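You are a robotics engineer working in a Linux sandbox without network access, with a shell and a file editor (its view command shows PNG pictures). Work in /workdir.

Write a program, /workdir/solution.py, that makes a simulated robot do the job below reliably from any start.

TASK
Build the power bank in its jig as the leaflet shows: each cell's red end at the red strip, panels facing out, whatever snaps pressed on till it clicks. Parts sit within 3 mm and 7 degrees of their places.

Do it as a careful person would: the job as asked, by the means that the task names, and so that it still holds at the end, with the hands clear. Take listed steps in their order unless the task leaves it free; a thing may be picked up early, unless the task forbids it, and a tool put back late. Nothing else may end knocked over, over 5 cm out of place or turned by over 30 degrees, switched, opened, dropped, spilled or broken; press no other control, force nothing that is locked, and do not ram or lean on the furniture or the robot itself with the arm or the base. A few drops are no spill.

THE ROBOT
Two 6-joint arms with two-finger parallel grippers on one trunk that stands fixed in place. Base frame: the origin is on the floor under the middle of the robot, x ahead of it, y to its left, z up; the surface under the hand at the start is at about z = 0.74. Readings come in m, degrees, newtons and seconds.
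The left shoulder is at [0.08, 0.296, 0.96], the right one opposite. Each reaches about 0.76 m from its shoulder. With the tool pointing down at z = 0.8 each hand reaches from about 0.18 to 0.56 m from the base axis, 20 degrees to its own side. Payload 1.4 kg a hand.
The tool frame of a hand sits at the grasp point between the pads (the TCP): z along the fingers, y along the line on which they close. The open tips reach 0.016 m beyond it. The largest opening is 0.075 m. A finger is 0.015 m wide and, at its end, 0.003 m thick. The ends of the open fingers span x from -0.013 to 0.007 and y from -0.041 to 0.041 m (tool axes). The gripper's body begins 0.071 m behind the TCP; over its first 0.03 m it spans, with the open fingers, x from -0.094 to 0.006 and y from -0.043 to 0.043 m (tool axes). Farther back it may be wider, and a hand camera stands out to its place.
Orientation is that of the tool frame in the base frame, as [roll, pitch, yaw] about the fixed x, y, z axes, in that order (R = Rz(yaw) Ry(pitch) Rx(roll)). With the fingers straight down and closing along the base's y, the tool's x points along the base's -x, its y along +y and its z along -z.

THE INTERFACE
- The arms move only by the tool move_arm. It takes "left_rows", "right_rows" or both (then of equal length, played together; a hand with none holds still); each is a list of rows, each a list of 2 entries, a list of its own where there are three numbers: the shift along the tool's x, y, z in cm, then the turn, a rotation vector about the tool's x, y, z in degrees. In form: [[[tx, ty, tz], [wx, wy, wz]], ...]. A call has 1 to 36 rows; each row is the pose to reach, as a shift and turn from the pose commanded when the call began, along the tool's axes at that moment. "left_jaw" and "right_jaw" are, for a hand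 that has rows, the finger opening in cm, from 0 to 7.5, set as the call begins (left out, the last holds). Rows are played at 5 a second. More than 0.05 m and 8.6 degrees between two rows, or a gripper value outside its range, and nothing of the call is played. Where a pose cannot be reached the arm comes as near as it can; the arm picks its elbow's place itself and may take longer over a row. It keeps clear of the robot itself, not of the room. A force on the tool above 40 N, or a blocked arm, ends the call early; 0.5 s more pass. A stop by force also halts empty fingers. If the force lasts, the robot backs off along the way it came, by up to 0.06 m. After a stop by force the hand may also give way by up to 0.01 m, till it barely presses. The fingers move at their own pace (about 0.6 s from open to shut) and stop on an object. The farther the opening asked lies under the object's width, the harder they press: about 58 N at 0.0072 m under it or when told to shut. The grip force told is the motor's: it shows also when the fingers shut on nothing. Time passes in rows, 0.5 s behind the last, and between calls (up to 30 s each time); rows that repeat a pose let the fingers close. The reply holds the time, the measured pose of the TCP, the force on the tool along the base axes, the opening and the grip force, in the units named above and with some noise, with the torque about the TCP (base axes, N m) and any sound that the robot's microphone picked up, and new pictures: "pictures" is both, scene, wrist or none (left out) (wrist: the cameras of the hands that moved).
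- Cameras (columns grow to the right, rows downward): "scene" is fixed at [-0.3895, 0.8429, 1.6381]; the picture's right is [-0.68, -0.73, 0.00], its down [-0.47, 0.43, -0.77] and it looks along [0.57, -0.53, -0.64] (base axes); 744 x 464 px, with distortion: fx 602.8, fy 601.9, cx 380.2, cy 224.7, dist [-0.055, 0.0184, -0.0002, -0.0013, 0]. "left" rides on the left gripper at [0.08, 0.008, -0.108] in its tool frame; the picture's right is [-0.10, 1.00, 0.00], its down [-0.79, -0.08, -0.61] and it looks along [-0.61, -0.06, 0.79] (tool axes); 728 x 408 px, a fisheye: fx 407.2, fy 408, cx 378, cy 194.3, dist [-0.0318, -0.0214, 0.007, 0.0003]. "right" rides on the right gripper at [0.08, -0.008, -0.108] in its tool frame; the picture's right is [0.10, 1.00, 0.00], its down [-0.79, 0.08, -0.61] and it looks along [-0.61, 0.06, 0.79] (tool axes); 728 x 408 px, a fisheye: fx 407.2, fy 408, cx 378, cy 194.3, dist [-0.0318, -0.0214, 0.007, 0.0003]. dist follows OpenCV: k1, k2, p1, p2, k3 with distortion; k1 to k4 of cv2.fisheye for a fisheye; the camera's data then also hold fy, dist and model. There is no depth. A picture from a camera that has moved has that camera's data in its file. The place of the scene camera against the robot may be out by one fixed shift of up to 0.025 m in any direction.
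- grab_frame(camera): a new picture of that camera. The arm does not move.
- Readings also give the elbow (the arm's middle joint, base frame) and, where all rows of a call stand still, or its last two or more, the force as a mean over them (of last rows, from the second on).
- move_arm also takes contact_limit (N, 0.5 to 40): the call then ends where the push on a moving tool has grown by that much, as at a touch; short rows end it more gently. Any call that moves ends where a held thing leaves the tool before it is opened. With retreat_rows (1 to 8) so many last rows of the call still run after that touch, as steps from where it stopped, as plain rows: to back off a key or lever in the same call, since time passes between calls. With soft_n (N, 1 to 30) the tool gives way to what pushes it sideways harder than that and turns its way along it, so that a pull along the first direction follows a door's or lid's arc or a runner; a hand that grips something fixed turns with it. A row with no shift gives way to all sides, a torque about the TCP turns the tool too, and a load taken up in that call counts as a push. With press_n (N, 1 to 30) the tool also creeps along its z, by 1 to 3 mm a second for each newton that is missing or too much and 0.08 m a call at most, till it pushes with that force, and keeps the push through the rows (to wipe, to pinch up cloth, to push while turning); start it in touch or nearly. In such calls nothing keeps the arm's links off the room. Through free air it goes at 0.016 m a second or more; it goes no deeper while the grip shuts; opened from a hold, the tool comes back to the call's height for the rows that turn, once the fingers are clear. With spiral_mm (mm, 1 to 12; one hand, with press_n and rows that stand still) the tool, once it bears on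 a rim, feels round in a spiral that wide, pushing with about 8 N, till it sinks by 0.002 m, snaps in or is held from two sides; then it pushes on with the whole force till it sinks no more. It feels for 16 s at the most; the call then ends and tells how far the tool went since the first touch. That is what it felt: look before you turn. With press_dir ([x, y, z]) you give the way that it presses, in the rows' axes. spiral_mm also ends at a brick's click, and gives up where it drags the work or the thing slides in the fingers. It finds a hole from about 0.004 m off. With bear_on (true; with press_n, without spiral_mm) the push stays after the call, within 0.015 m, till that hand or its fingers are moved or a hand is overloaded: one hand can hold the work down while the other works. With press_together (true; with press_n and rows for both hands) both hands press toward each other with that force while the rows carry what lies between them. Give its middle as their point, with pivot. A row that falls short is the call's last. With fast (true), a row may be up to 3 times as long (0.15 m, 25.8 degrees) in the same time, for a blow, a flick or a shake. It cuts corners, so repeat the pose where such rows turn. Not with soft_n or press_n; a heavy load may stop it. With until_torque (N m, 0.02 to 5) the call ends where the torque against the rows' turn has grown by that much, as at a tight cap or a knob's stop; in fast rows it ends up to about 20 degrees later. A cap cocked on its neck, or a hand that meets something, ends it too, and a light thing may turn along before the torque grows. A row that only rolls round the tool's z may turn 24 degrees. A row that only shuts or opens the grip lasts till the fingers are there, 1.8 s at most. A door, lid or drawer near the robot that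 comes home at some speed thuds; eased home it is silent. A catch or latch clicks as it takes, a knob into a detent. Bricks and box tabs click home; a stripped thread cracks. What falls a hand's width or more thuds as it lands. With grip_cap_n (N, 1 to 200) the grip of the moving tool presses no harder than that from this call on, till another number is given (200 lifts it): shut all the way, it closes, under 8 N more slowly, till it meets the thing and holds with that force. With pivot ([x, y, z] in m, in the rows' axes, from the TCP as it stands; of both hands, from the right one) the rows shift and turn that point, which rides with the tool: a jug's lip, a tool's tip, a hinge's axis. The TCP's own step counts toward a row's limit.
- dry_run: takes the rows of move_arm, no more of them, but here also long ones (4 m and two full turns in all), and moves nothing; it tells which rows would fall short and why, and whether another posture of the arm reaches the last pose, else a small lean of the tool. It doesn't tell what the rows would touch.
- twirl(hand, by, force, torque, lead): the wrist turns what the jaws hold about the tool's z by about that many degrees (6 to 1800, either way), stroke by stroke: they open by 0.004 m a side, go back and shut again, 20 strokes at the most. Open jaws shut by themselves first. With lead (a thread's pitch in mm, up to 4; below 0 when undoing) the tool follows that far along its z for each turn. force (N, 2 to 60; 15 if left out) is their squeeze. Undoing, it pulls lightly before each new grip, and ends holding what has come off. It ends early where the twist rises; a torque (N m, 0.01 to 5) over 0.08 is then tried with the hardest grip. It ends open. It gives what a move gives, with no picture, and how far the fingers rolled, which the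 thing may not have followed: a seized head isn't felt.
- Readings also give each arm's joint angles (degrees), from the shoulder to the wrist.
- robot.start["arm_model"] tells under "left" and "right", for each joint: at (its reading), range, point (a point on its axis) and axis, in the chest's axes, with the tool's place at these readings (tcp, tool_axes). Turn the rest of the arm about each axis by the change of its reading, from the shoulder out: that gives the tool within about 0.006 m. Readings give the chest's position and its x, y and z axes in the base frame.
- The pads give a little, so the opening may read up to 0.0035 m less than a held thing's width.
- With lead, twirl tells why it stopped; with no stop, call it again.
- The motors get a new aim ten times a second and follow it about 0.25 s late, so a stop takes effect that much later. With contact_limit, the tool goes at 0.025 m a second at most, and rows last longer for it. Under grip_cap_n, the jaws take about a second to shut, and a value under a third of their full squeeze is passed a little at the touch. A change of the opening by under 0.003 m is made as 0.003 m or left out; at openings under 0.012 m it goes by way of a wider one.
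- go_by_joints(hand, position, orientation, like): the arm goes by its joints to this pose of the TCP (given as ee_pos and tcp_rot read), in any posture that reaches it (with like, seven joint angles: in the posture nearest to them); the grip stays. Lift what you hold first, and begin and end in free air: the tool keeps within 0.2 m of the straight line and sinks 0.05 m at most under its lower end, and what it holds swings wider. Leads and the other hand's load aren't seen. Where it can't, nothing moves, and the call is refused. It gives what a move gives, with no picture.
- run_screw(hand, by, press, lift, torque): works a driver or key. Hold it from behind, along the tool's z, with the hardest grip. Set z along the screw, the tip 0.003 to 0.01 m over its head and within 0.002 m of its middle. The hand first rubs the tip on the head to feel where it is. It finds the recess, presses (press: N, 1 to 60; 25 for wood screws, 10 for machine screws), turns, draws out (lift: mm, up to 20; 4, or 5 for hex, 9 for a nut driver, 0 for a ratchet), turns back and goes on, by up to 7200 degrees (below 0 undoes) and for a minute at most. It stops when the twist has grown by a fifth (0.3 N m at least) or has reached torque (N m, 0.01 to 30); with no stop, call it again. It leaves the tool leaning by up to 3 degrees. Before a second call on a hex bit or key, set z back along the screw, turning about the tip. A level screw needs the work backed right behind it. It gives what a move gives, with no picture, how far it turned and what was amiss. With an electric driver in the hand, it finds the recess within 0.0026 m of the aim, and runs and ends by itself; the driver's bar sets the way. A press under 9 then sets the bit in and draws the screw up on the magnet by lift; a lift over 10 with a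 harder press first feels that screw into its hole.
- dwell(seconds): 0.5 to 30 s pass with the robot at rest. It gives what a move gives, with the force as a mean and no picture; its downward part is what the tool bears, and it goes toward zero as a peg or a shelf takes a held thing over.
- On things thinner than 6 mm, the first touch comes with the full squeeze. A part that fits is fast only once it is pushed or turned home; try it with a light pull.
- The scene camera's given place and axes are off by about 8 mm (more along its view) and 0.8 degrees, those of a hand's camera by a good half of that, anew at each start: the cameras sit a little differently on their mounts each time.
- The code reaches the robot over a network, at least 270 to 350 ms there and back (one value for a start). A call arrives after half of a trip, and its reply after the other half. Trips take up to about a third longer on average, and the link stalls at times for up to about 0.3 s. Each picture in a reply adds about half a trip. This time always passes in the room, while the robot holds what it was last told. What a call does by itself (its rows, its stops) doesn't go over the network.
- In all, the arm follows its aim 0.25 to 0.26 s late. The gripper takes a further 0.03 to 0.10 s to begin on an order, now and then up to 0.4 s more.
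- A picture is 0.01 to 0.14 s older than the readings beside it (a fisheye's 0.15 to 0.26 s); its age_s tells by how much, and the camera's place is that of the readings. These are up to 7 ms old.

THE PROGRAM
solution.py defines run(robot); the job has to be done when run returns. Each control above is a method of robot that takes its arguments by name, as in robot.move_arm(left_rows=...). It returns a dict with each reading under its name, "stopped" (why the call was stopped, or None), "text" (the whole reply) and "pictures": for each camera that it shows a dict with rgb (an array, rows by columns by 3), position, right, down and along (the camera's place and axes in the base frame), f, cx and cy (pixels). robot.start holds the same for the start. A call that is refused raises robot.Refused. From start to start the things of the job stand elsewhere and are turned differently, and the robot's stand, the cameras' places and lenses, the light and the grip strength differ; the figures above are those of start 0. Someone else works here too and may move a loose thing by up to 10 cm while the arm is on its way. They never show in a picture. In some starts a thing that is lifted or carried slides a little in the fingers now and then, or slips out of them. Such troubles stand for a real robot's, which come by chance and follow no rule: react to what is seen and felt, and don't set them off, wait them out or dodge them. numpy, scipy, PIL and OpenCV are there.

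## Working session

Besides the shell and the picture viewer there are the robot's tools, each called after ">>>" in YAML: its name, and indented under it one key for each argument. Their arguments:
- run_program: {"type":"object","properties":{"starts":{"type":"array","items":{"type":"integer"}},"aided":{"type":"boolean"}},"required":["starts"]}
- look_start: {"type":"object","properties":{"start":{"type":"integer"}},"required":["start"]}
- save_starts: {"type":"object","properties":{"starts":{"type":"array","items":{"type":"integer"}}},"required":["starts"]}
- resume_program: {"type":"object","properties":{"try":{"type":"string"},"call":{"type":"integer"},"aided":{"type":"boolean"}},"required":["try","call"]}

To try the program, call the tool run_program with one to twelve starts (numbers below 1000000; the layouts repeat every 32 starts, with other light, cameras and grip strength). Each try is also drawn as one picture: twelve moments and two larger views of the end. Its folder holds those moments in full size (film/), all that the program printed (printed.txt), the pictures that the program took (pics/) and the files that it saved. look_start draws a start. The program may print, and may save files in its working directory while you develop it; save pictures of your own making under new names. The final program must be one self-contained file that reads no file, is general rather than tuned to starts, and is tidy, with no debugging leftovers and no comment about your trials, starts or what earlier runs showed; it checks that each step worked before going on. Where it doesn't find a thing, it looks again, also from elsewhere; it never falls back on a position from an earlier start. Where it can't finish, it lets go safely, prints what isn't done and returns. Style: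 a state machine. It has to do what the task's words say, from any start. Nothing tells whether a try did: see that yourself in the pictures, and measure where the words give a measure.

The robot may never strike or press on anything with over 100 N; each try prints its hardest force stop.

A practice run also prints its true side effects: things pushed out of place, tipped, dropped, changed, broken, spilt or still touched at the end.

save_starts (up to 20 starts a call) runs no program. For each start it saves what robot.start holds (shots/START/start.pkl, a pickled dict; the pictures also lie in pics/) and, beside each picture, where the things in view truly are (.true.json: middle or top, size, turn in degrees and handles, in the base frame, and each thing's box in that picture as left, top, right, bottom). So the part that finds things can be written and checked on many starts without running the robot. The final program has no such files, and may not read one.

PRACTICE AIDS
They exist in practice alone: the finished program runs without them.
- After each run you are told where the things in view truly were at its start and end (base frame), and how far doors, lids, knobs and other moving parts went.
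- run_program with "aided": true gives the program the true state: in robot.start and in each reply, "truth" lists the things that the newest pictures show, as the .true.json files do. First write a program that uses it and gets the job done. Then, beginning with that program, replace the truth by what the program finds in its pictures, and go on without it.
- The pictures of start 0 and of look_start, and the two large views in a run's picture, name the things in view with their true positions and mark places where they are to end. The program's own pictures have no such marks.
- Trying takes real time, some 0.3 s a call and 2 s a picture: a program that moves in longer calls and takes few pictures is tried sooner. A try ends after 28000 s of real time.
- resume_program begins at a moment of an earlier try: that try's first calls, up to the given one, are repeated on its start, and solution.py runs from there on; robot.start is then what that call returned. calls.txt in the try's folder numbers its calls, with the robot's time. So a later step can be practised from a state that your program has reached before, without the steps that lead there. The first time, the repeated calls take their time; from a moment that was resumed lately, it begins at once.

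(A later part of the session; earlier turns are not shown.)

```bash
cd /workdir && ls && wc -l src/*.py && cat src/m_job.py
```

```text
aims.py
bak
build.py
cover.py
crops.py
dev.py
ed.py
ex
fh2.py
finger.pkl
fitfinger.py
fithousing.py
fitparts.py
fittray.py
hviews.pkl
hviews2.pkl
kcal.py
kin0.py
mont.py
off.py
ortho.py
pics
plot.py
runs
shots
show.py
solution.py
src
src_020
start0
t.py
t2.py
tail.py
tfind.py
tplan.out
tplan.py
tr.py
trace.py
treach.py
tri.py
tsnap.py
tt.sh
v
vis0.py
    97 src/a_geom.py
   319 src/b_vision.py
    71 src/c_hand.py
   124 src/d_models.py
    59 src/e_kinematics.py
   179 src/f_arm.py
   186 src/g_parts.py
   149 src/h_find.py
   287 src/i_scene.py
   254 src/j_plan.py
   182 src/k_rig.py
   424 src/m_job.py
  2331 total


# ---------------------------------------------------------------- the job

# Where each hand looks from: x, distance from the middle line, z, turn outward, lean, opening.
LOOKOUTS = [(0.27, 0.39, 0.97, 24, -5, WIDE), (0.24, 0.26, 0.95, -10, -20, 0.045), (0.36, 0.18, 0.97, -10, -3, 0),
            (0.44, 0.18, 0.93, -3, 25, 0), (0.40, 0.50, 0.95, -20, 8, 0)]
SEARCH_GRID = [np.array([x, y, TABLE_Z]) for x in (0.27, 0.44, 0.61) for y in np.arange(-0.54, 0.64, 0.195)]
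MOST_SETBACKS = 10          # with any one part
HOPS = 5                    # between two looks at the seat
IN_PADS = np.array([1, 0, 1, 0, 1, 0])      # the motions that flat pads leave to a part
GRASP_DOUBT = spread([1.8, 0.2, 1.3], [0.3, 1.5, 0.25])
SLIDE_DOUBT = spread([5, 0.2, 5], [0.3, 10, 0.25])


def lookout(arm, x, y, z, yaw, pitch):
    return pose(pointing(yaw * arm.side, pitch), (x, y * arm.side, z))


def parking(arm):
    return lookout(arm, 0.22, 0.52, 0.97, 35, 0)


def hover(T, height):
    """A pose from which the hand comes straight down on T, or along its fingers where it leans sideways."""
    return shift(*unit(Z - T[2, 1] * T[:3, 1]) * height) @ T


class Job:
    """The state machine: each state is a method that gives the next one."""

    def __init__(self, robot):
        self.rig, self.kinds = Rig(robot), kinds_in_order()
        self.scene = Scene(self.rig.arms)
        self.todo = [(kind, seat) for kind in self.kinds.values() for seat in kind.seats]
        self.active = self.part = self.carry = self.last_seen = None
        self.frame = self.goal = self.taken = self.hunch = None
        self.setbacks, self.rounds, self.glances = 0, 0, []

    def run(self, state):
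        while state:
            try:
                state = state()
            except Halted:
                state = self.setback(self.recover)

    # ------------------------------------------------------------ helpers

    @property
    def kind(self):
        return self.todo[0][0]

    @property
    def seat(self):
        return self.todo[0][1]

    @property
    def arm(self):
        return self.carry.arm

    @property
    def floor(self):
        """The height above which the hands may move freely."""
        held = [arm.holding for arm in self.rig.arms]
        tops = [apply(body.pose, body.shape.corners)[:, 2].max() for body in self.scene.bodies() if body not in held]
        return max(tops + [TABLE_Z + 45 * MM]) + 15 * MM

    def setback(self, state):
        """Goes on with that state, unless too much has gone wrong with this part."""
        self.setbacks += 1
        if self.setbacks <= MOST_SETBACKS:
            return state
        return self.give_up if self.setbacks <= MOST_SETBACKS + 3 else self.report

    def planner(self, part):
        return Planner(self.scene, part, self.seat)

    def shun(self):
        """Makes the present grasp less likely to be chosen again."""
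        self.part.shunned.append((self.arm, self.carry.index))

    def lose(self):
        """Forgets a part that is not where it was thought to be."""
        self.last_seen = self.part.place
        self.scene.parts.remove(self.part)
        self.part = None
        return self.setback(self.search)

    def travel(self, arm, T, jaw=None, look=False, margin=0.0):
        """Takes one hand to T, over all things, while the other keeps out of its way."""
        if self.active not in (None, arm):
            self.park()
        self.active, arm.bias, arm.jaw = arm, np.zeros(3), jaw or arm.opening
        T = shift(*off_plate(hand_points(T, arm.jaw))) @ T
        if arm.adrift:
            self.rig.play(arm, self.rig.line(arm, arm.pose_at(self.rig.raised(arm, arm.aim, self.floor)), 0.01))
            self.rig.jump(arm, arm.aim)
        path = self.rig.route(arm, T, self.floor + margin)
        return self.rig.play(arm, path + path[-1:] * 2, jaw, look)

    def park(self):
        if self.active:
            self.travel(self.active, parking(self.active), margin=0.03)
        self.active = None

    def look_at(self, point, distance=0.11):
        """A picture of that point, if a hand can get there."""
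        arm, T = vantage(self.scene, self.rig.arms, point, distance)
        if arm:
            view = self.travel(arm, T, WIDE, True)
            self.scene.sight_fixtures(view)
            return view

    def gripping(self, arm):
        """Whether the fingers are as far apart as the grasp should keep them."""
        width, askew = self.kind.grasps.widths[self.carry.index], 10 * MM * abs(self.carry.pick[2, 1])
        return -2.2 * MM - 0.05 * width < arm.opening - width < 0.2 * MM + 0.05 * width + askew

    def gauge(self, view):
        """Finds how the part sits in the fingers. Since things behind it may mislead, a change has to suit
        the picture before as well; and since the hand shades the part, no shading is expected."""
        arm, shape, flat = view.arm, self.part.shape, np.zeros(3)
        self.part.pose = arm.held
        present, taken = inv(arm.grasp @ arm.mount), inv(self.taken @ arm.mount)
        others = self.scene.around(view, self.part)
        self.glances = self.glances[-1:] + [(view, others)]
        near = fit_shape(view, shape, taken, carried(GRASP_DOUBT, self.taken), flat, others)
        choices = [(present, 1.1), (between(present, near.T, 2)[0], 1.07), (near.T, 1.0)]
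        if near.score < 0.5 and len(self.glances) > 1:
            slid = fit_shape(view, shape, taken, carried(SLIDE_DOUBT, self.taken), flat, others).T
            if shape.distance(apply(inv(arm.mount @ slid), PAD_POINTS)).min() < 0:
                choices.append((slid, 0.6))
        best = np.argmax([trust * sum(0.05 + support(picture, shape, T, flat, behind) for picture, behind in self.glances)
                          for T, trust in choices])
        arm.grasp = inv(arm.mount @ choices[best][0])
        if best == 3:
            self.taken = self.taken @ from_twist(to_twist(inv(self.taken) @ arm.grasp) * IN_PADS)
        self.part.pose = arm.held

    def measure(self, view):
        """Fits the held part and the housing to one picture; gives whether the housing showed."""
        scene = self.scene
        self.gauge(view)
        frame = scene.sight(view, scene.housing)
        if frame is not None:
            self.frame = frame
        return frame is not None

    def tool_at(self, offset=(0, 0, 0, 0)):
        """The tool's pose that holds the part in its seat, moved by an offset (x, y, z, turn) in the housing's axes."""
        seat = shift(*self.goal[:3, 3] + offset[:3]) @ turn(Z, offset[3]) @ pose(self.goal[:3, :3])
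        return self.frame @ seat @ self.arm.grasp

    def landing(self):
        """By how much the foot of the held part is off its seat (x, y, z, turn), in the housing's axes."""
        held, foot = inv(self.frame) @ self.arm.held, self.kind.shape.bounds[0] * Z
        return np.r_[apply(held, foot) - apply(self.goal, foot), wrap(heading(held) - heading(self.goal))]

    def let_go(self):
        """Opens the fingers as far as there is room, and lifts them clear."""
        rig, arm = self.rig, self.active
        rig.relax(arm)
        shut = arm.opening
        jaws = shut + np.array([12, 9, 6.5, 4.8, 3.6]) * MM
        room = clearance(hand_points(np.tile(arm.pose, (len(jaws), 1, 1)), jaws), self.scene.bodies(arm.holding))
        jaw = jaws[(room >= min(room[-1] - 0.1 * MM, 1.5 * MM)).argmax()]
        for extra in 0, 3 * MM:
            rig.grip(arm, jaw + extra)
            if arm.opening > shut + 2 * MM:
                break
        arm.holding = None
        rig.play(arm, rig.line(arm, hover(arm.pose, 22 * MM), 5 * MM))

    def note_released(self, T):
        self.part.pose, self.part.cov = T, spread(2, 4)
        self.part.pin(self.arm, self.arm.q)

    # ------------------------------------------------------------ states

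    def overview(self):
        """Both hands look over the table; their cameras are gauged on the fingers, and all things are found."""
        rig, scene, views = self.rig, self.scene, []
        for arm in sorted(rig.arms, key=lambda arm: -abs(arm.pose[1, 3])):
            rig.jump(arm, arm.joints_for(parking(arm)))
        for arm in rig.arms:
            own = []
            for *spot, jaw in LOOKOUTS:
                path = rig.line(arm, shift(x=-0.01 * self.setbacks) @ lookout(arm, *spot), 0.035)
                own.append(rig.play(arm, path + path[-1:] * 2, jaw, True))
                own[-1].hidden[:] = 0
            rig.play(arm, rig.line(arm, parking(arm), 0.035))
            arm.mount = find_mount(arm.hand, [(view, view.opening) for view in own[:2]])[0]
            arm.wood = wood_colour([view.mask_fingers() for view in own])
            views += own
        scene.find_housing(views)
        if not scene.housing:
            return self.setback(self.overview)
        scene.find_leaflet(views)
        scene.take_stock(views, self.kinds)
        return self.choose

    def choose(self):
        """Picks the part, the hand and the grasp for the leaflet's next step."""
        if not self.todo:
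            return self.finish
        planners, arms = [self.planner(part) for part in self.scene.loose(self.kind)], self.rig.arms
        if not planners:
            return self.setback(self.search)
        carries = [planner.direct(planner.part.pose, arms) for planner in planners]
        if cheapest(carries).cost > DETOUR + 1:
            carries = [planner.plan(planner.part.pose, arms) for planner in planners]
        self.carry = cheapest(carries)
        self.part = planners[carries.index(self.carry)].part
        return self.inspect if np.isfinite(self.carry.cost) else self.lose()

    def search(self):
        """Looks for a part of the next kind: where one was last seen, round that place, then all over the table."""
        scene, views = self.scene, []
        centre = scene.housing.place if self.last_seen is None else np.r_[self.last_seen[:2], TABLE_Z]
        near = [centre + 0.07 * way for way in (0 * X, -X, Y, X, -Y)] if self.last_seen is not None else []
        known = len(scene.loose(self.kind))
        for point in near + sorted(SEARCH_GRID, key=lambda point: norm(point - centre)):
            view = self.look_at(point, 0.12 + 0.01 * (self.setbacks % 3))
            if view:
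                views = views[-2:] + [view]
                scene.find(views, self.kind)
            if len(scene.loose(self.kind)) > known:
                scene.ground(scene.parts[-1])
                break
        return self.choose

    def inspect(self):
        """Looks at the part from just above, and plans the grasp anew on what it sees."""
        part, scene = self.part, self.scene
        for _ in range(3):
            arm, planned = self.arm, self.carry.pick
            view = self.travel(arm, hover(planned, 35 * MM + 0.25 * part.kind.size.max()), WIDE, True)
            scene.sight_fixtures(view)
            if not scene.reexamine(view, part):
                view = self.look_at(part.place)
                if not (view and scene.reexamine(view, part)):
                    return self.lose()
            for other in scene.parts:
                if other is not part and other.seat is None and other.distance(part.place) < 0.05:
                    scene.examine(view, other, 2)
            planner = self.planner(part)
            carry = planner.plan(part.pose, [arm])
            if carry.cost > self.carry.cost + 2:
                carry = planner.plan(part.pose, self.rig.arms)
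            if not np.isfinite(carry.cost):
                return self.setback(self.choose)
            self.carry, moved = carry, to_twist(inv(planned) @ carry.pick)
            if carry.arm is arm and norm(moved[:3]) < 0.025 and norm(moved[3:]) < 22 * DEG:
                break
        return self.take

    def take(self):
        """Comes down over the part, shuts the fingers, makes sure that they hold it, and lifts it."""
        rig, arm, part, carry = self.rig, self.arm, self.part, self.carry
        self.travel(arm, hover(carry.pick, 26 * MM), carry.opening)
        rig.settle(arm, hover(carry.pick, 14 * MM), PAD, 1 * MM, 2.5 * MM, 3, 4 * MM)
        rig.settle(arm, carry.pick, PAD, 0.8 * MM, 0.8 * MM, 5)
        miss = to_twist(inv(carry.pick) @ arm.pose)
        rig.grip(arm, 0)
        if not self.gripping(arm):
            rig.grip(arm, carry.opening)
            rig.play(arm, rig.line(arm, hover(arm.pose, 24 * MM), 5 * MM))
            self.shun()
            return self.setback(self.choose)
        arm.holding, part.anchor = part, None
        arm.grasp = self.taken = part.kind.grasps.poses[carry.index] @ from_twist(miss * IN_PADS)
        self.frame, self.goal = self.scene.housing.pose, inv(self.scene.housing.pose) @ carry.goal
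        self.hunch, self.rounds, self.glances = None, 0, []
        path = rig.line(arm, hover(arm.pose, 24 * MM), 4 * MM) + rig.line(arm, hover(arm.pose, 45 * MM))[-1:] * 3
        self.gauge(rig.play(arm, path, look=True))
        return self.bring if carry.final else self.put_down

    def put_down(self):
        """Lays the part on the table, to take it another way."""
        arm = self.arm
        tool = self.carry.goal @ arm.grasp
        self.travel(arm, shift(z=14 * MM) @ tool)
        self.rig.hop(arm, tool, 11 * MM, -7 * MM)
        self.note_released(arm.held)
        self.let_go()
        self.setbacks += 0.5
        return self.choose

    def put_aside(self):
        """Gives up a grasp with which the part would not go in."""
        goal = self.planner(self.part).aside(self.arm) if self.kind.stands else None
        if goal is None:
            return self.bring if self.carry.final else self.put_down
        self.shun()
        self.carry.goal, self.carry.final = goal, False
        return self.put_down

    def bring(self):
        """Holds the part over its seat, and sees both in one picture."""
        arm, entry = self.arm, self.kind.guides.entry
        seen = self.measure(self.travel(arm, self.tool_at((0, 0, entry + 14 * MM, 0)), look=True))
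        if arm.empty:
            return self.setback(self.recover)
        if not seen:
            asides = np.array([self.tool_at((x, y, entry + 30 * MM, 0)) for x, y in ((0, -0.075), (0.04, -0.075), (0, 0.06))])
            asides = asides[np.isfinite(reach_costs(arm, asides))]
            if any(self.measure(self.travel(arm, aside, look=True)) for aside in asides) or len(asides):
                self.travel(arm, self.tool_at((0, 0, entry + 14 * MM, 0)))
        if not self.hunch:
            ray = unit(apply(inv(self.frame), (arm.pose @ arm.mount)[:3, 3]) - self.goal[:3, 3])
            self.hunch = Hunch(self.kind, ray, (0.5 if seen else 1.0) * MM)
        grasp = arm.grasp
        self.rig.settle(arm, self.tool_at((0, 0, entry + 6 * MM, 0)), inv(grasp)[:3, 3], 0.8 * MM, 2.5 * MM, 3)
        self.measure(self.rig.look(arm))
        return self.insert if np.abs(apply(inv(grasp) @ arm.grasp, PAD) - PAD).max() < 3 * MM else self.setback(self.bring)

    def insert(self):
        """Sets the part down lightly where its seat most likely is, till it goes in; presses it on if it snaps."""
        rig, arm, guides, clicks = self.rig, self.arm, self.kind.guides, self.rig.clicks
        bottom = min(guides.home - 2.5 * MM, guides.entry - 12 * MM)
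        for _ in range(HOPS):
            offset = self.hunch.best() * [1, 1, 0, 1]
            rig.hop(arm, self.tool_at(offset), guides.entry + 7 * MM, bottom)
            landing = self.landing()
            chance = self.hunch.landed(landing)
            if guides.snap != "held" and chance > 0.8:
                if landing[2] > guides.home + 2 * MM:
                    rig.hop(arm, self.tool_at(offset), bottom, bottom - 5 * MM)
                return self.release
            if guides.snap == "held" and (chance > 0.3 / (1 + self.rounds) ** 2 or rig.clicks > clicks):
                if rig.clicks > clicks or rig.press(arm, apply(inv(arm.grasp), self.kind.shape.bounds[0] * Z)):
                    return self.release
                self.hunch.refused(landing)
                break
            arm.bias = arm.bias + 0.33 * self.frame[:3, :3] @ ((offset - landing)[:3] * [1, 1, 0])
        self.rounds += 1
        self.setbacks += 0.5
        return self.bring if self.rounds % 5 else self.setback(self.put_aside)

    def release(self):
        self.note_released(self.frame @ self.goal)
        self.let_go()
        return {"held": self.tick_off, "tapped": self.tap, "": self.check}[self.kind.guides.snap]

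    def tap(self):
        """Presses the part home with the shut fingertips."""
        rig, arm = self.rig, self.arm
        T, tip = fingertips_on(arm, apply(self.frame @ self.seat, self.kind.shape.bounds[1] * Z))
        self.travel(arm, shift(z=16 * MM) @ T, 0)
        rig.settle(arm, shift(z=7 * MM) @ T, tip, 0.8 * MM, 2.5 * MM, 3)
        rig.hop(arm, T, 4 * MM, -7 * MM)
        clicked = rig.press(arm, tip)
        rig.play(arm, rig.line(arm, shift(z=20 * MM) @ T, 8 * MM))
        return self.tick_off if clicked else self.check

    def check(self):
        """Looks whether the part lies in its seat."""
        part, scene = self.part, self.scene
        for distance in 0.0, 0.08:
            view = (self.look_at(part.place, distance) if distance else
                    self.travel(self.arm, hover(self.tool_at(), 50 * MM), WIDE, True))
            frame = scene.sight(view, scene.housing) if view else None
            if frame is None:
                continue
            part.pose, part.cov = frame @ self.goal, spread([1.5, 1.5, 3], 3)
            if scene.examine(view, part)[0] > FAIR:
                off = to_twist(inv(frame @ self.goal) @ part.pose)
                ray = unit(apply(inv(part.pose), view.camera[:3, 3]))
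                off[:3] -= ray * np.clip(ray @ off[:3], -2.5 * MM, 2.5 * MM)
                off[3:] -= 0 if part.kind.axle is None else part.kind.axle * (part.kind.axle @ off[3:])
                if norm(off[:3]) < 2.2 * MM and norm(off[3:]) < 5 * DEG:
                    self.rounds += 1
                    return self.setback(self.tap) if self.kind.guides.snap and self.rounds < 3 else self.tick_off
        return self.setback(self.choose)

    def tick_off(self):
        self.scene.build_in(self.part, self.seat)
        self.todo.pop(0)
        self.part = self.last_seen = None
        self.setbacks = 0
        return self.choose

    def recover(self):
        """Sorts things out after a move that ended early."""
        arm = self.active
        if not self.scene.housing:
            return self.overview
        if not (arm and arm.holding):
            if self.part and self.carry.arm:
                self.shun()
            return self.choose
        self.part.pose = arm.held
        self.rig.play(arm, [arm.aim] * 4)
        if arm.empty:
            arm.holding = None
            return self.lose()
        self.rounds += 1
        return self.put_aside if self.rounds > 1 else self.bring if self.carry.final else self.put_down

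    def give_up(self):
        """Lays down what the hand holds, and takes the hands away."""
        arm = self.active
        if arm and arm.holding:
            goal = self.planner(self.part).aside(arm)
            if goal is not None:
                self.travel(arm, shift(z=14 * MM) @ goal @ arm.grasp)
                self.rig.hop(arm, goal @ arm.grasp, 11 * MM, -7 * MM)
            self.let_go()
        return self.finish

    def finish(self):
        self.park()
        return self.report

    def report(self):
        if self.todo:
            print("Not done:", ", ".join(kind.name for kind, _ in self.todo))
        else:
            print("The power bank is built.")


def run(robot):
    job = Job(robot)
    job.run(job.overview)
```

```bash
cd /workdir && cat src/k_rig.py src/g_parts.py
```

```text
# ---------------------------------------------------------------- moving the arms

PRESSES = (20, 27, 33)      # newtons, one after the other till the click


class Halted(Exception):
    """A move ended early."""


def between(A, B, count):
    """Poses along the straight way from A to B, ending with B."""
    turning = rotvec(A[:3, :3].T @ B[:3, :3])
    return [pose(A[:3, :3] @ rot(turning * s), A[:3, 3] + s * (B[:3, 3] - A[:3, 3])) for s in np.arange(1, count + 1) / count]


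def strides(A, B, step):
    """How many rows the way from A to B takes."""
    twist = to_twist(inv(A) @ B)
    return int(max(norm(twist[:3]) / step, norm(twist[3:]) / (7 * DEG))) + 1


class Rig:
    """The robot's controls, in terms of paths of joint angles."""

    def __init__(self, robot):
        self.robot, self.arms = robot, [Arm(hand, robot.start) for hand in SIDE]
        self.clicks = self.pops = 0

    def call(self, control, **arguments):
        try:
            reply = getattr(self.robot, control)(**arguments)
        except self.robot.Refused as reason:
            raise Halted(reason) from None
        for arm in self.arms:
            arm.read(reply)
        heard = str(reply.get("heard"))
        self.clicks += heard.count("click") + heard.count("snap")
        self.pops += heard.count("pop")
        return reply

    def jump(self, arm, q):
        """Goes by the joints; afterwards the commanded pose is known exactly."""
        T = arm.base @ chain(q)[0]
        angles = Rotation.from_matrix(T[:3, :3]).as_euler("xyz", degrees=True)
        self.call("go_by_joints", hand=arm.hand, position=T[:3, 3].tolist(), orientation=angles.tolist(),
                  like=(np.insert(q, 2, 0) / DEG).tolist())
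        arm.aim, arm.adrift = q, False

    def play(self, arm, path, jaw=None, look=False):
        """Moves through the joint angles of a path; with look, gives the hand's picture at its end."""
        steps = [arm.aim]
        for q in np.clip(path, JOINT_LOW, JOINT_HIGH):
            count = max(strides(chain(steps[-1])[0], chain(q)[0], 0.04), int(np.abs(q - steps[-1]).max() / (10 * DEG)) + 1)
            steps += list(np.linspace(steps[-1], q, count + 1)[1:])
        options = {} if jaw is None else {arm.hand + "_jaw": 100 * min(max(jaw, 0.0), WIDE)}
        for first in range(1, len(steps), 36):
            origin, part = inv(chain(arm.aim)[0]), steps[first:first + 36]
            twists = [to_twist(origin @ chain(q)[0]) for q in part]
            options[arm.hand + "_rows"] = [[(t[:3] * 100).tolist(), (t[3:] / DEG).tolist()] for t in twists]
            reply = self.call("move_arm", pictures="wrist" if look and first + 36 >= len(steps) else "none", **options)
            options, arm.aim = {}, part[-1]
            if reply["stopped"] or any("out of reach" in key for key in reply):
                arm.aim, arm.adrift = arm.q, True
                raise Halted(reply["stopped"] or "a pose is out of reach")
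        return View(arm, reply["pictures"][arm.hand]).mask_fingers() if look else None

    def look(self, arm):
        return self.play(arm, [arm.aim], look=True)

    def grip(self, arm, jaw):
        self.play(arm, [arm.aim], jaw)

    def relax(self, arm):
        """Takes all strain out of the arm, so that it stays where it is when it lets go."""
        self.play(arm, [arm.q])

    def line(self, arm, T, step=0.02):
        """The path straight from the commanded pose to T."""
        start = arm.pose_at(arm.aim)
        return [arm.joints_for(A) for A in between(start, T, strides(start, T, step))]

    def raised(self, arm, q, floor):
        """Joint angles at which the hand and what it holds are clear of the floor and of the robot."""
        T = arm.pose_at(q)
        points = hand_points(T, max(arm.opening, arm.jaw))
        lowest = points[:, 2].min()
        if arm.holding:
            lowest = min(lowest, apply(T @ inv(arm.grasp), arm.holding.shape.corners)[:, 2].min())
        lift = max(floor - lowest, 0) * Z
        lift += off_plate(points + lift)
        return arm.joints_for(shift(*lift) @ T).clip(JOINT_LOW, JOINT_HIGH) if lift.any() else q

    def route(self, arm, T, floor):
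        """The path that rises clear of the floor, crosses over by the joints and comes down to T."""
        end = arm.joints_for(T)
        up, over = self.raised(arm, arm.aim, floor), self.raised(arm, end, floor)
        across = np.linspace(up, over, strides(chain(up)[0], chain(over)[0], 0.03) + 1)[1:]
        down = between(arm.pose_at(over), T, strides(arm.pose_at(over), T, 0.015))
        return (self.line(arm, arm.pose_at(up)) + [self.raised(arm, q, floor) for q in across] +
                [arm.joints_for(A) for A in down])

    def settle(self, arm, T, point, across, upright, tries, step=3 * MM):
        """Goes straight to T, then makes up for friction till a point of the tool is within the given distances."""
        path = self.line(arm, shift(*arm.bias) @ T, step)
        for _ in range(tries):
            self.play(arm, path)
            miss = apply(T, point) - apply(arm.pose, point)
            arm.bias = (arm.bias + 0.8 * miss).clip(-8 * MM, 8 * MM)
            if (np.abs(miss) < [across, across, upright]).all():
                break
            path = [arm.joints_for(shift(*arm.bias) @ T)]
        return miss

    def hop(self, arm, T, top, bottom):
        """Lifts the command to a height over T, moves it across, and lowers it gently to another height."""
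        start, T = arm.pose_at(arm.aim), shift(*arm.bias[:2]) @ T
        lift = T[2, 3] + top - start[2, 3]
        poses = [shift(z=lift * s) @ start for s in (0.6, 1, 1)] if lift > 5 * MM else []
        poses += [shift(z=z) @ T for z in np.linspace(top, bottom, int((top - bottom) / (3 * MM)) + 2)]
        self.play(arm, [arm.joints_for(A) for A in poses])

    def press(self, arm, point):
        """Presses down with a point of the tool, harder each time; gives whether something clicked."""
        rest, point, clicks = arm.q, apply(arm.pose, point), self.clicks
        for force in PRESSES:
            strain = arm.torques(rest, -force * Z, point) / STIFFNESS
            try:
                self.play(arm, [rest + s * strain for s in (0.25, 0.45, 0.6, 0.75, 0.88, 1, 1, 1, 0.7, 0.4, 0.2, 0.1)])
            except Halted:
                break
            if self.clicks > clicks:
                break
        return self.clicks > clicks


class Hunch:
    """Where a seat may truly lie against where it was seen (x, y, z, turn), from how the part's two ends have landed."""

    def __init__(self, kind, ray, blur):
        self.ends, self.guides, self.rng = kind.ends[:, :2], kind.guides, np.random.default_rng(0)
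        draws = self.rng.normal(size=(5000, 5)) * self.rng.choice([1, 2.2], (5000, 1), p=[0.7, 0.3])
        self.offsets = draws[:, :4] * [blur, blur, 0.9 * MM, 1.2 * blur / kind.size.max()]
        self.offsets += draws[:, 4:] * np.r_[ray * 1.3 * MM, 0]
        self.weights, self.ledge = np.full(len(draws), 1 / len(draws)), np.full(2, kind.guides.ledge)

    def misses(self, landings):
        """For each landing, each offset and each end of the part, by how much the end is off its guide."""
        miss = (landings[..., None, :] - self.offsets)[..., None, :]
        return miss[..., :2] + miss[..., 3:] * self.ends[:, ::-1] * [-1, 1]

    def fits(self, landings, softness):
        """The chances that the ends go in; in a slot, an end only minds the stop on its own side."""
        miss = self.misses(landings)
        room = self.guides.play - np.abs(miss) * ~(self.guides.slot & (miss * self.ends < 0))
        return (0.5 + 0.5 * np.tanh(room / (2 * softness))).prod(-1)

    def best(self):
        trials = np.vstack([self.rng.choice(self.offsets, 60, p=self.weights), self.weights @ self.offsets])
        return trials[(self.fits(trials, 0.3 * MM).prod(-1) @ self.weights).argmax()] * [1, 1, 0, 1]

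    def weigh(self, likelihood):
        self.weights = self.weights * likelihood / (self.weights @ likelihood)

    def probed(self, heights):
        """Learns from the heights of the ends on the ledge; an error in height mostly lies along the line of sight."""
        error = heights.mean() - self.guides.ledge
        self.weigh(0.001 + np.exp(-0.5 * ((error - self.offsets[:, 2]) / (0.5 * MM)) ** 2))
        self.ledge = heights - max(error - 2 * MM, 0)

    def landed(self, landing, heights):
        """Learns from a landing; gives whether the part is in its guides."""
        guides = self.guides
        if not guides.sink:
            return (np.abs(landing[:2]) < guides.play).all()
        fits, sunk = self.fits(landing, 0.15 * MM), self.ledge - heights > guides.sink
        self.weigh(np.where(sunk, fits + 0.1, 1.2 - fits).prod(-1) ** 0.75)
        if guides.probe.any() and guides.entry > guides.ledge + 2 * MM:
            beyond = (self.misses(landing) @ unit(guides.probe)).min(-1) < -guides.play.min()
            self.weigh(np.where(beyond == ((heights - self.ledge).max() > 1.3 * MM), 1, 0.3))
        return sunk.all()


# ---------------------------------------------------------------- the parts, their seats and the ways to hold them

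PAD_OUTLINE = np.array([(6.8, 16), (-5, 16), (-17, 2), (-26, -11)]) * MM
PAD = 11 * MM * Z
PAD_POINTS = np.array([(x, 0, z) for x in (-5, 0, 5) for z in (2, 9, 15)]) * MM
HALF_TURN = turn(Z, np.pi)
EITHER_WAY = (np.eye(4), HALF_TURN)


class Grasps:
    """Poses of the tool in a part's frame, each with the width that it grips and a cost."""

    def __init__(self):
        self.poses, self.widths, self.costs = np.zeros((0, 4, 4)), np.zeros(0), np.zeros(0)

    def add(self, T, width, cost):
        self.poses, self.widths = np.vstack([self.poses, [T]]), np.r_[self.widths, width * MM]
        self.costs = np.r_[self.costs, cost]

    def from_above(self, across, width, spots, down=-Z):
        """Grasps that close along `across`, at several leans. A spot (x, y, z, cost) is where the fingertips reach."""
        for y in (across, -across):
            for pitch in range(-35, 36, 7):
                R = np.column_stack([np.cross(y, down), y, down]) @ rot(-Y * pitch * DEG)
                corners = PAD_OUTLINE[:, :1] * R[:, 0] + PAD_OUTLINE[:, 1:] * R[:, 2]
                pad = R @ PAD
                pad += down * ((corners @ down).max() - pad @ down)
                for *spot, cost in spots:
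                    self.add(pose(R, np.array(spot) * MM - pad), width, cost + (pitch / 30) ** 2)
        return self

    def all_round(self, width, depths):
        """Grasps that close along y and come from any side. A depth (mm, cost) is how far the tips pass the middle."""
        for side in np.eye(4), HALF_TURN:
            for angle in np.arange(0, 360, 7.5) * DEG:
                for depth, cost in depths:
                    self.add(turn(Y, angle) @ side @ shift(-MM, 0, depth * MM - TIP), width, cost + np.sin(2 * angle) ** 2 / 2)
        return self


@dataclass
class Guides:
    """How a part goes into its seat; heights are over the seat, all in millimetres."""

    entry: float                # where it meets the highest rim
    ledge: float                # where it hangs when it misses
    sink: float                 # how far under the ledge it counts as in
    home: float                 # where it is let go
    play: tuple                 # along x and y
    probe: tuple = (0, 0)       # an offset at which it surely hangs on the ledge
    slot: bool = False          # whether it goes between stops, rather than over pins
    snap: str = ""              # "held" or "tapped": whether it is first pressed on before or after it is let go

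    def __post_init__(self):
        for name in "entry", "ledge", "sink", "home", "play", "probe":
            setattr(self, name, np.array(getattr(self, name)) * MM)


@dataclass(eq=False)
class Kind:
    """What the parts of one kind have in common."""

    name: str
    shape: Shape
    hues: list                  # the colours to look for
    grasps: Grasps
    seats: list                 # in the housing (mm)
    guides: Guides
    rests: tuple = (np.eye(4),)  # the turns in which it may lie; the first is upright
    twins: tuple = (np.eye(4),)  # the turns that leave it as it was
    flips: tuple = ()           # the turns that leave its outline as it was, but not its marks
    axle: np.ndarray = None     # about which it is round
    roll: int = 25              # how far the hand may lean sideways when it takes the part
    play: float = 14 * MM       # how much wider than the part the fingers best open
    levels: float = 10 * DEG    # up to which tilt it is taken to lie flat
    stands: bool = True         # whether it can be put down upright on the table

    def __post_init__(self):
        self.seats = [shift(*np.array(seat) * MM) for seat in self.seats]
        self.size = self.shape.bounds[1] - self.shape.bounds[0]
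        self.area = 0.25 * self.size.min() * self.size.max()
        self.ends = np.outer(BOTH, self.size / 2 * (X if self.size[0] >= self.size[1] else Y))

    def half_height(self, T):
        return -(self.shape.points @ T[2, :3]).min()

    def stances(self, T):
        """The poses that look like T and suit the grasps: a round part may be spun about its axle."""
        if self.axle is None:
            return [T]
        spins = T @ np.array([turn(self.axle, angle) for angle in np.arange(0, 360, 3) * DEG])
        if abs(T[2, :3] @ self.axle) > 0.9:
            return spins[:60:6]
        return [spins[(spins[:, 2, :3] @ np.roll(self.axle, 1)).argmax()]]


def quarter_turns(axis, quarters=(1, 2, 3)):
    return [np.eye(4)] + [turn(axis, q * np.pi / 2) for q in quarters]


def strip_kind(name, colour, hue, side):
    grasps = Grasps().from_above(Y, 3.3, [(x, 0, 0.6, (x / 45) ** 2) for x in np.arange(-55, 56, 11)])
    guides = Guides(11, 8.6, 3.2, 3, (0.7, 0.55), (0, -5 * side), slot=True)
    return Kind(name, strip_shape(colour), [hue], grasps, [(BAY, 34.8 * side, 17.6)], guides,
                quarter_turns(X, [1]), EITHER_WAY, roll=40, stands=False)


def panel_kind(name, shape, hue, end):
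    grasps = Grasps().from_above(X, 3.6, [(0, y, 1.5, (y / 15) ** 2) for y in np.arange(-14, 15, 7)])
    guides = Guides(10.8, 10.7, 4, 2, (0.8, 0.7), (3.6 * end, 0), slot=True)
    return Kind(name, shape, [hue], grasps, [(103.4 * end, 0, 21.1)], guides,
                quarter_turns(Y, [1, 3]), flips=[HALF_TURN], roll=40, stands=False)


def cell_kind():
    grasps = Grasps().from_above(X, 18, [(0, y, -4, (y / 20) ** 2) for y in np.arange(-18, 19, 6)])
    grasps.from_above(Y, 65, [(0, 0, -4, 1.5)])
    guides = Guides(17.3, 14.5, 4.5, 4.5, (2, 0.9), snap="tapped")
    return Kind("cell", cell_shape(), ["green"], grasps, [(x, 0, 18) for x in BAYS], guides, flips=[HALF_TURN], axle=Y, levels=0)


def board_kind():
    grasps = Grasps().from_above(Y, 33.4, [(x, 0, -1.6, ((x - 9) / 6) ** 2) for x in (7, 9, 11)])
    grasps.from_above(Y, 48, [(x, 0, -6, 1.5 + (x / 10) ** 2) for x in (-6, 0, 6)])
    return Kind("circuit board", board_shape(), ["green"], grasps, [(80, 0, 18)], Guides(4.3, 4.3, 2.5, 0, (0.9, 0.9), (4, 0)),
                quarter_turns(Y, [2]), flips=[HALF_TURN], play=9 * MM)


def display_kind():
    grasps = Grasps().all_round(27, [(3.5, 0), (1, 0.4)])
    grasps.from_above(X, 14, [(0, y, -3, 0.3 + (y / 8) ** 2) for y in (-5, 0, 5)])
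    return Kind("display", display_shape(), ["blue", "pale"], grasps, [(71, 0, 24.3)],
                Guides(0, 0, 0, 0, (0.8, 0.8), snap="held"), quarter_turns(Y, [1, 3, 2]), EITHER_WAY, quarter_turns(Y, [1, 3, 2])[1:])


def bar_kind():
    spots = [(x, 0, z, (x / 40) ** 2 + cost) for x in np.arange(-60, 61, 10) for z, cost in ((-2.8, 0), (-1.7, 0.3))]
    return Kind("bar", bar_shape(), ["yellow"], Grasps().from_above(Y, 12, spots), [(BAY, 16 * s, 30.2) for s in BOTH],
                Guides(3.8, 3.8, 1.3, 1.5, (0.75, 0.75), (0, 3.8), snap="tapped"), twins=EITHER_WAY, roll=40)


def lid_kind():
    grasps = Grasps().from_above(Y, 14.5, [(x, 0, 6.3, (x / 22) ** 2) for x in np.arange(-30, 31, 10)])
    return Kind("lid", lid_shape(), ["blue"], grasps, [(0, 0, LID_SEAT)], Guides(13.5, 5, 1.5, 1.5, (1.3, 1.3), snap="held"),
                flips=[HALF_TURN], roll=55)


def button_kind():
    grasps = Grasps().all_round(14.7, [(2.5, 0), (0.5, 0.4), (-1.5, 1)])
    guides = Guides(5.4, 5.4, 1.8, 1.5, (0.7, 0.7), (4.5, 0), snap="tapped")
    return Kind("button", button_shape(), ["red"], grasps, [(-78.2, 0, 43.1)], guides,
                quarter_turns(Y, [1]), [turn(Z, angle * DEG) for angle in range(0, 360, 20)], axle=Z)


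def kinds_in_order():
    """The kinds of parts by name, in the order of the leaflet."""
    kinds = [strip_kind("red strip", RED, "red", 1), strip_kind("black strip", BLACK, "black", -1), cell_kind(), board_kind(),
             display_kind(), panel_kind("lamp panel", lamp_panel_shape(), "pale", -1),
             panel_kind("port panel", port_panel_shape(), "orange", 1), bar_kind(), lid_kind(), button_kind()]
    return {kind.name: kind for kind in kinds}


class Body:
    """A thing in the room; a part also has its kind and, once built in, its seat."""

    def __init__(self, shape, T, kind=None, cov=None):
        self.shape, self.pose, self.kind, self.cov = shape, T, kind, cov
        self.seat, self.anchor, self.shunned = None, None, []

    def pin(self, arm, q):
        """Notes from where the pose was taken, so that it follows what is learnt about that arm."""
        self.anchor = arm, q, inv(arm.pose_at(q)) @ self.pose

    def constrain(self, rows, wanted, doubt):
        """Moves the pose in its likeliest way so that rows @ (small motion) comes to what is wanted."""
        gain = self.cov @ rows.T @ np.linalg.inv(rows @ self.cov @ rows.T + doubt ** 2 * np.eye(len(rows)))
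        self.pose, self.cov = self.pose @ from_twist(gain @ wanted), self.cov - gain @ rows @ self.cov

    @property
    def place(self):
        return self.pose[:3, 3]

    def distance(self, points):
        return self.shape.distance(apply(inv(self.pose), points))
```

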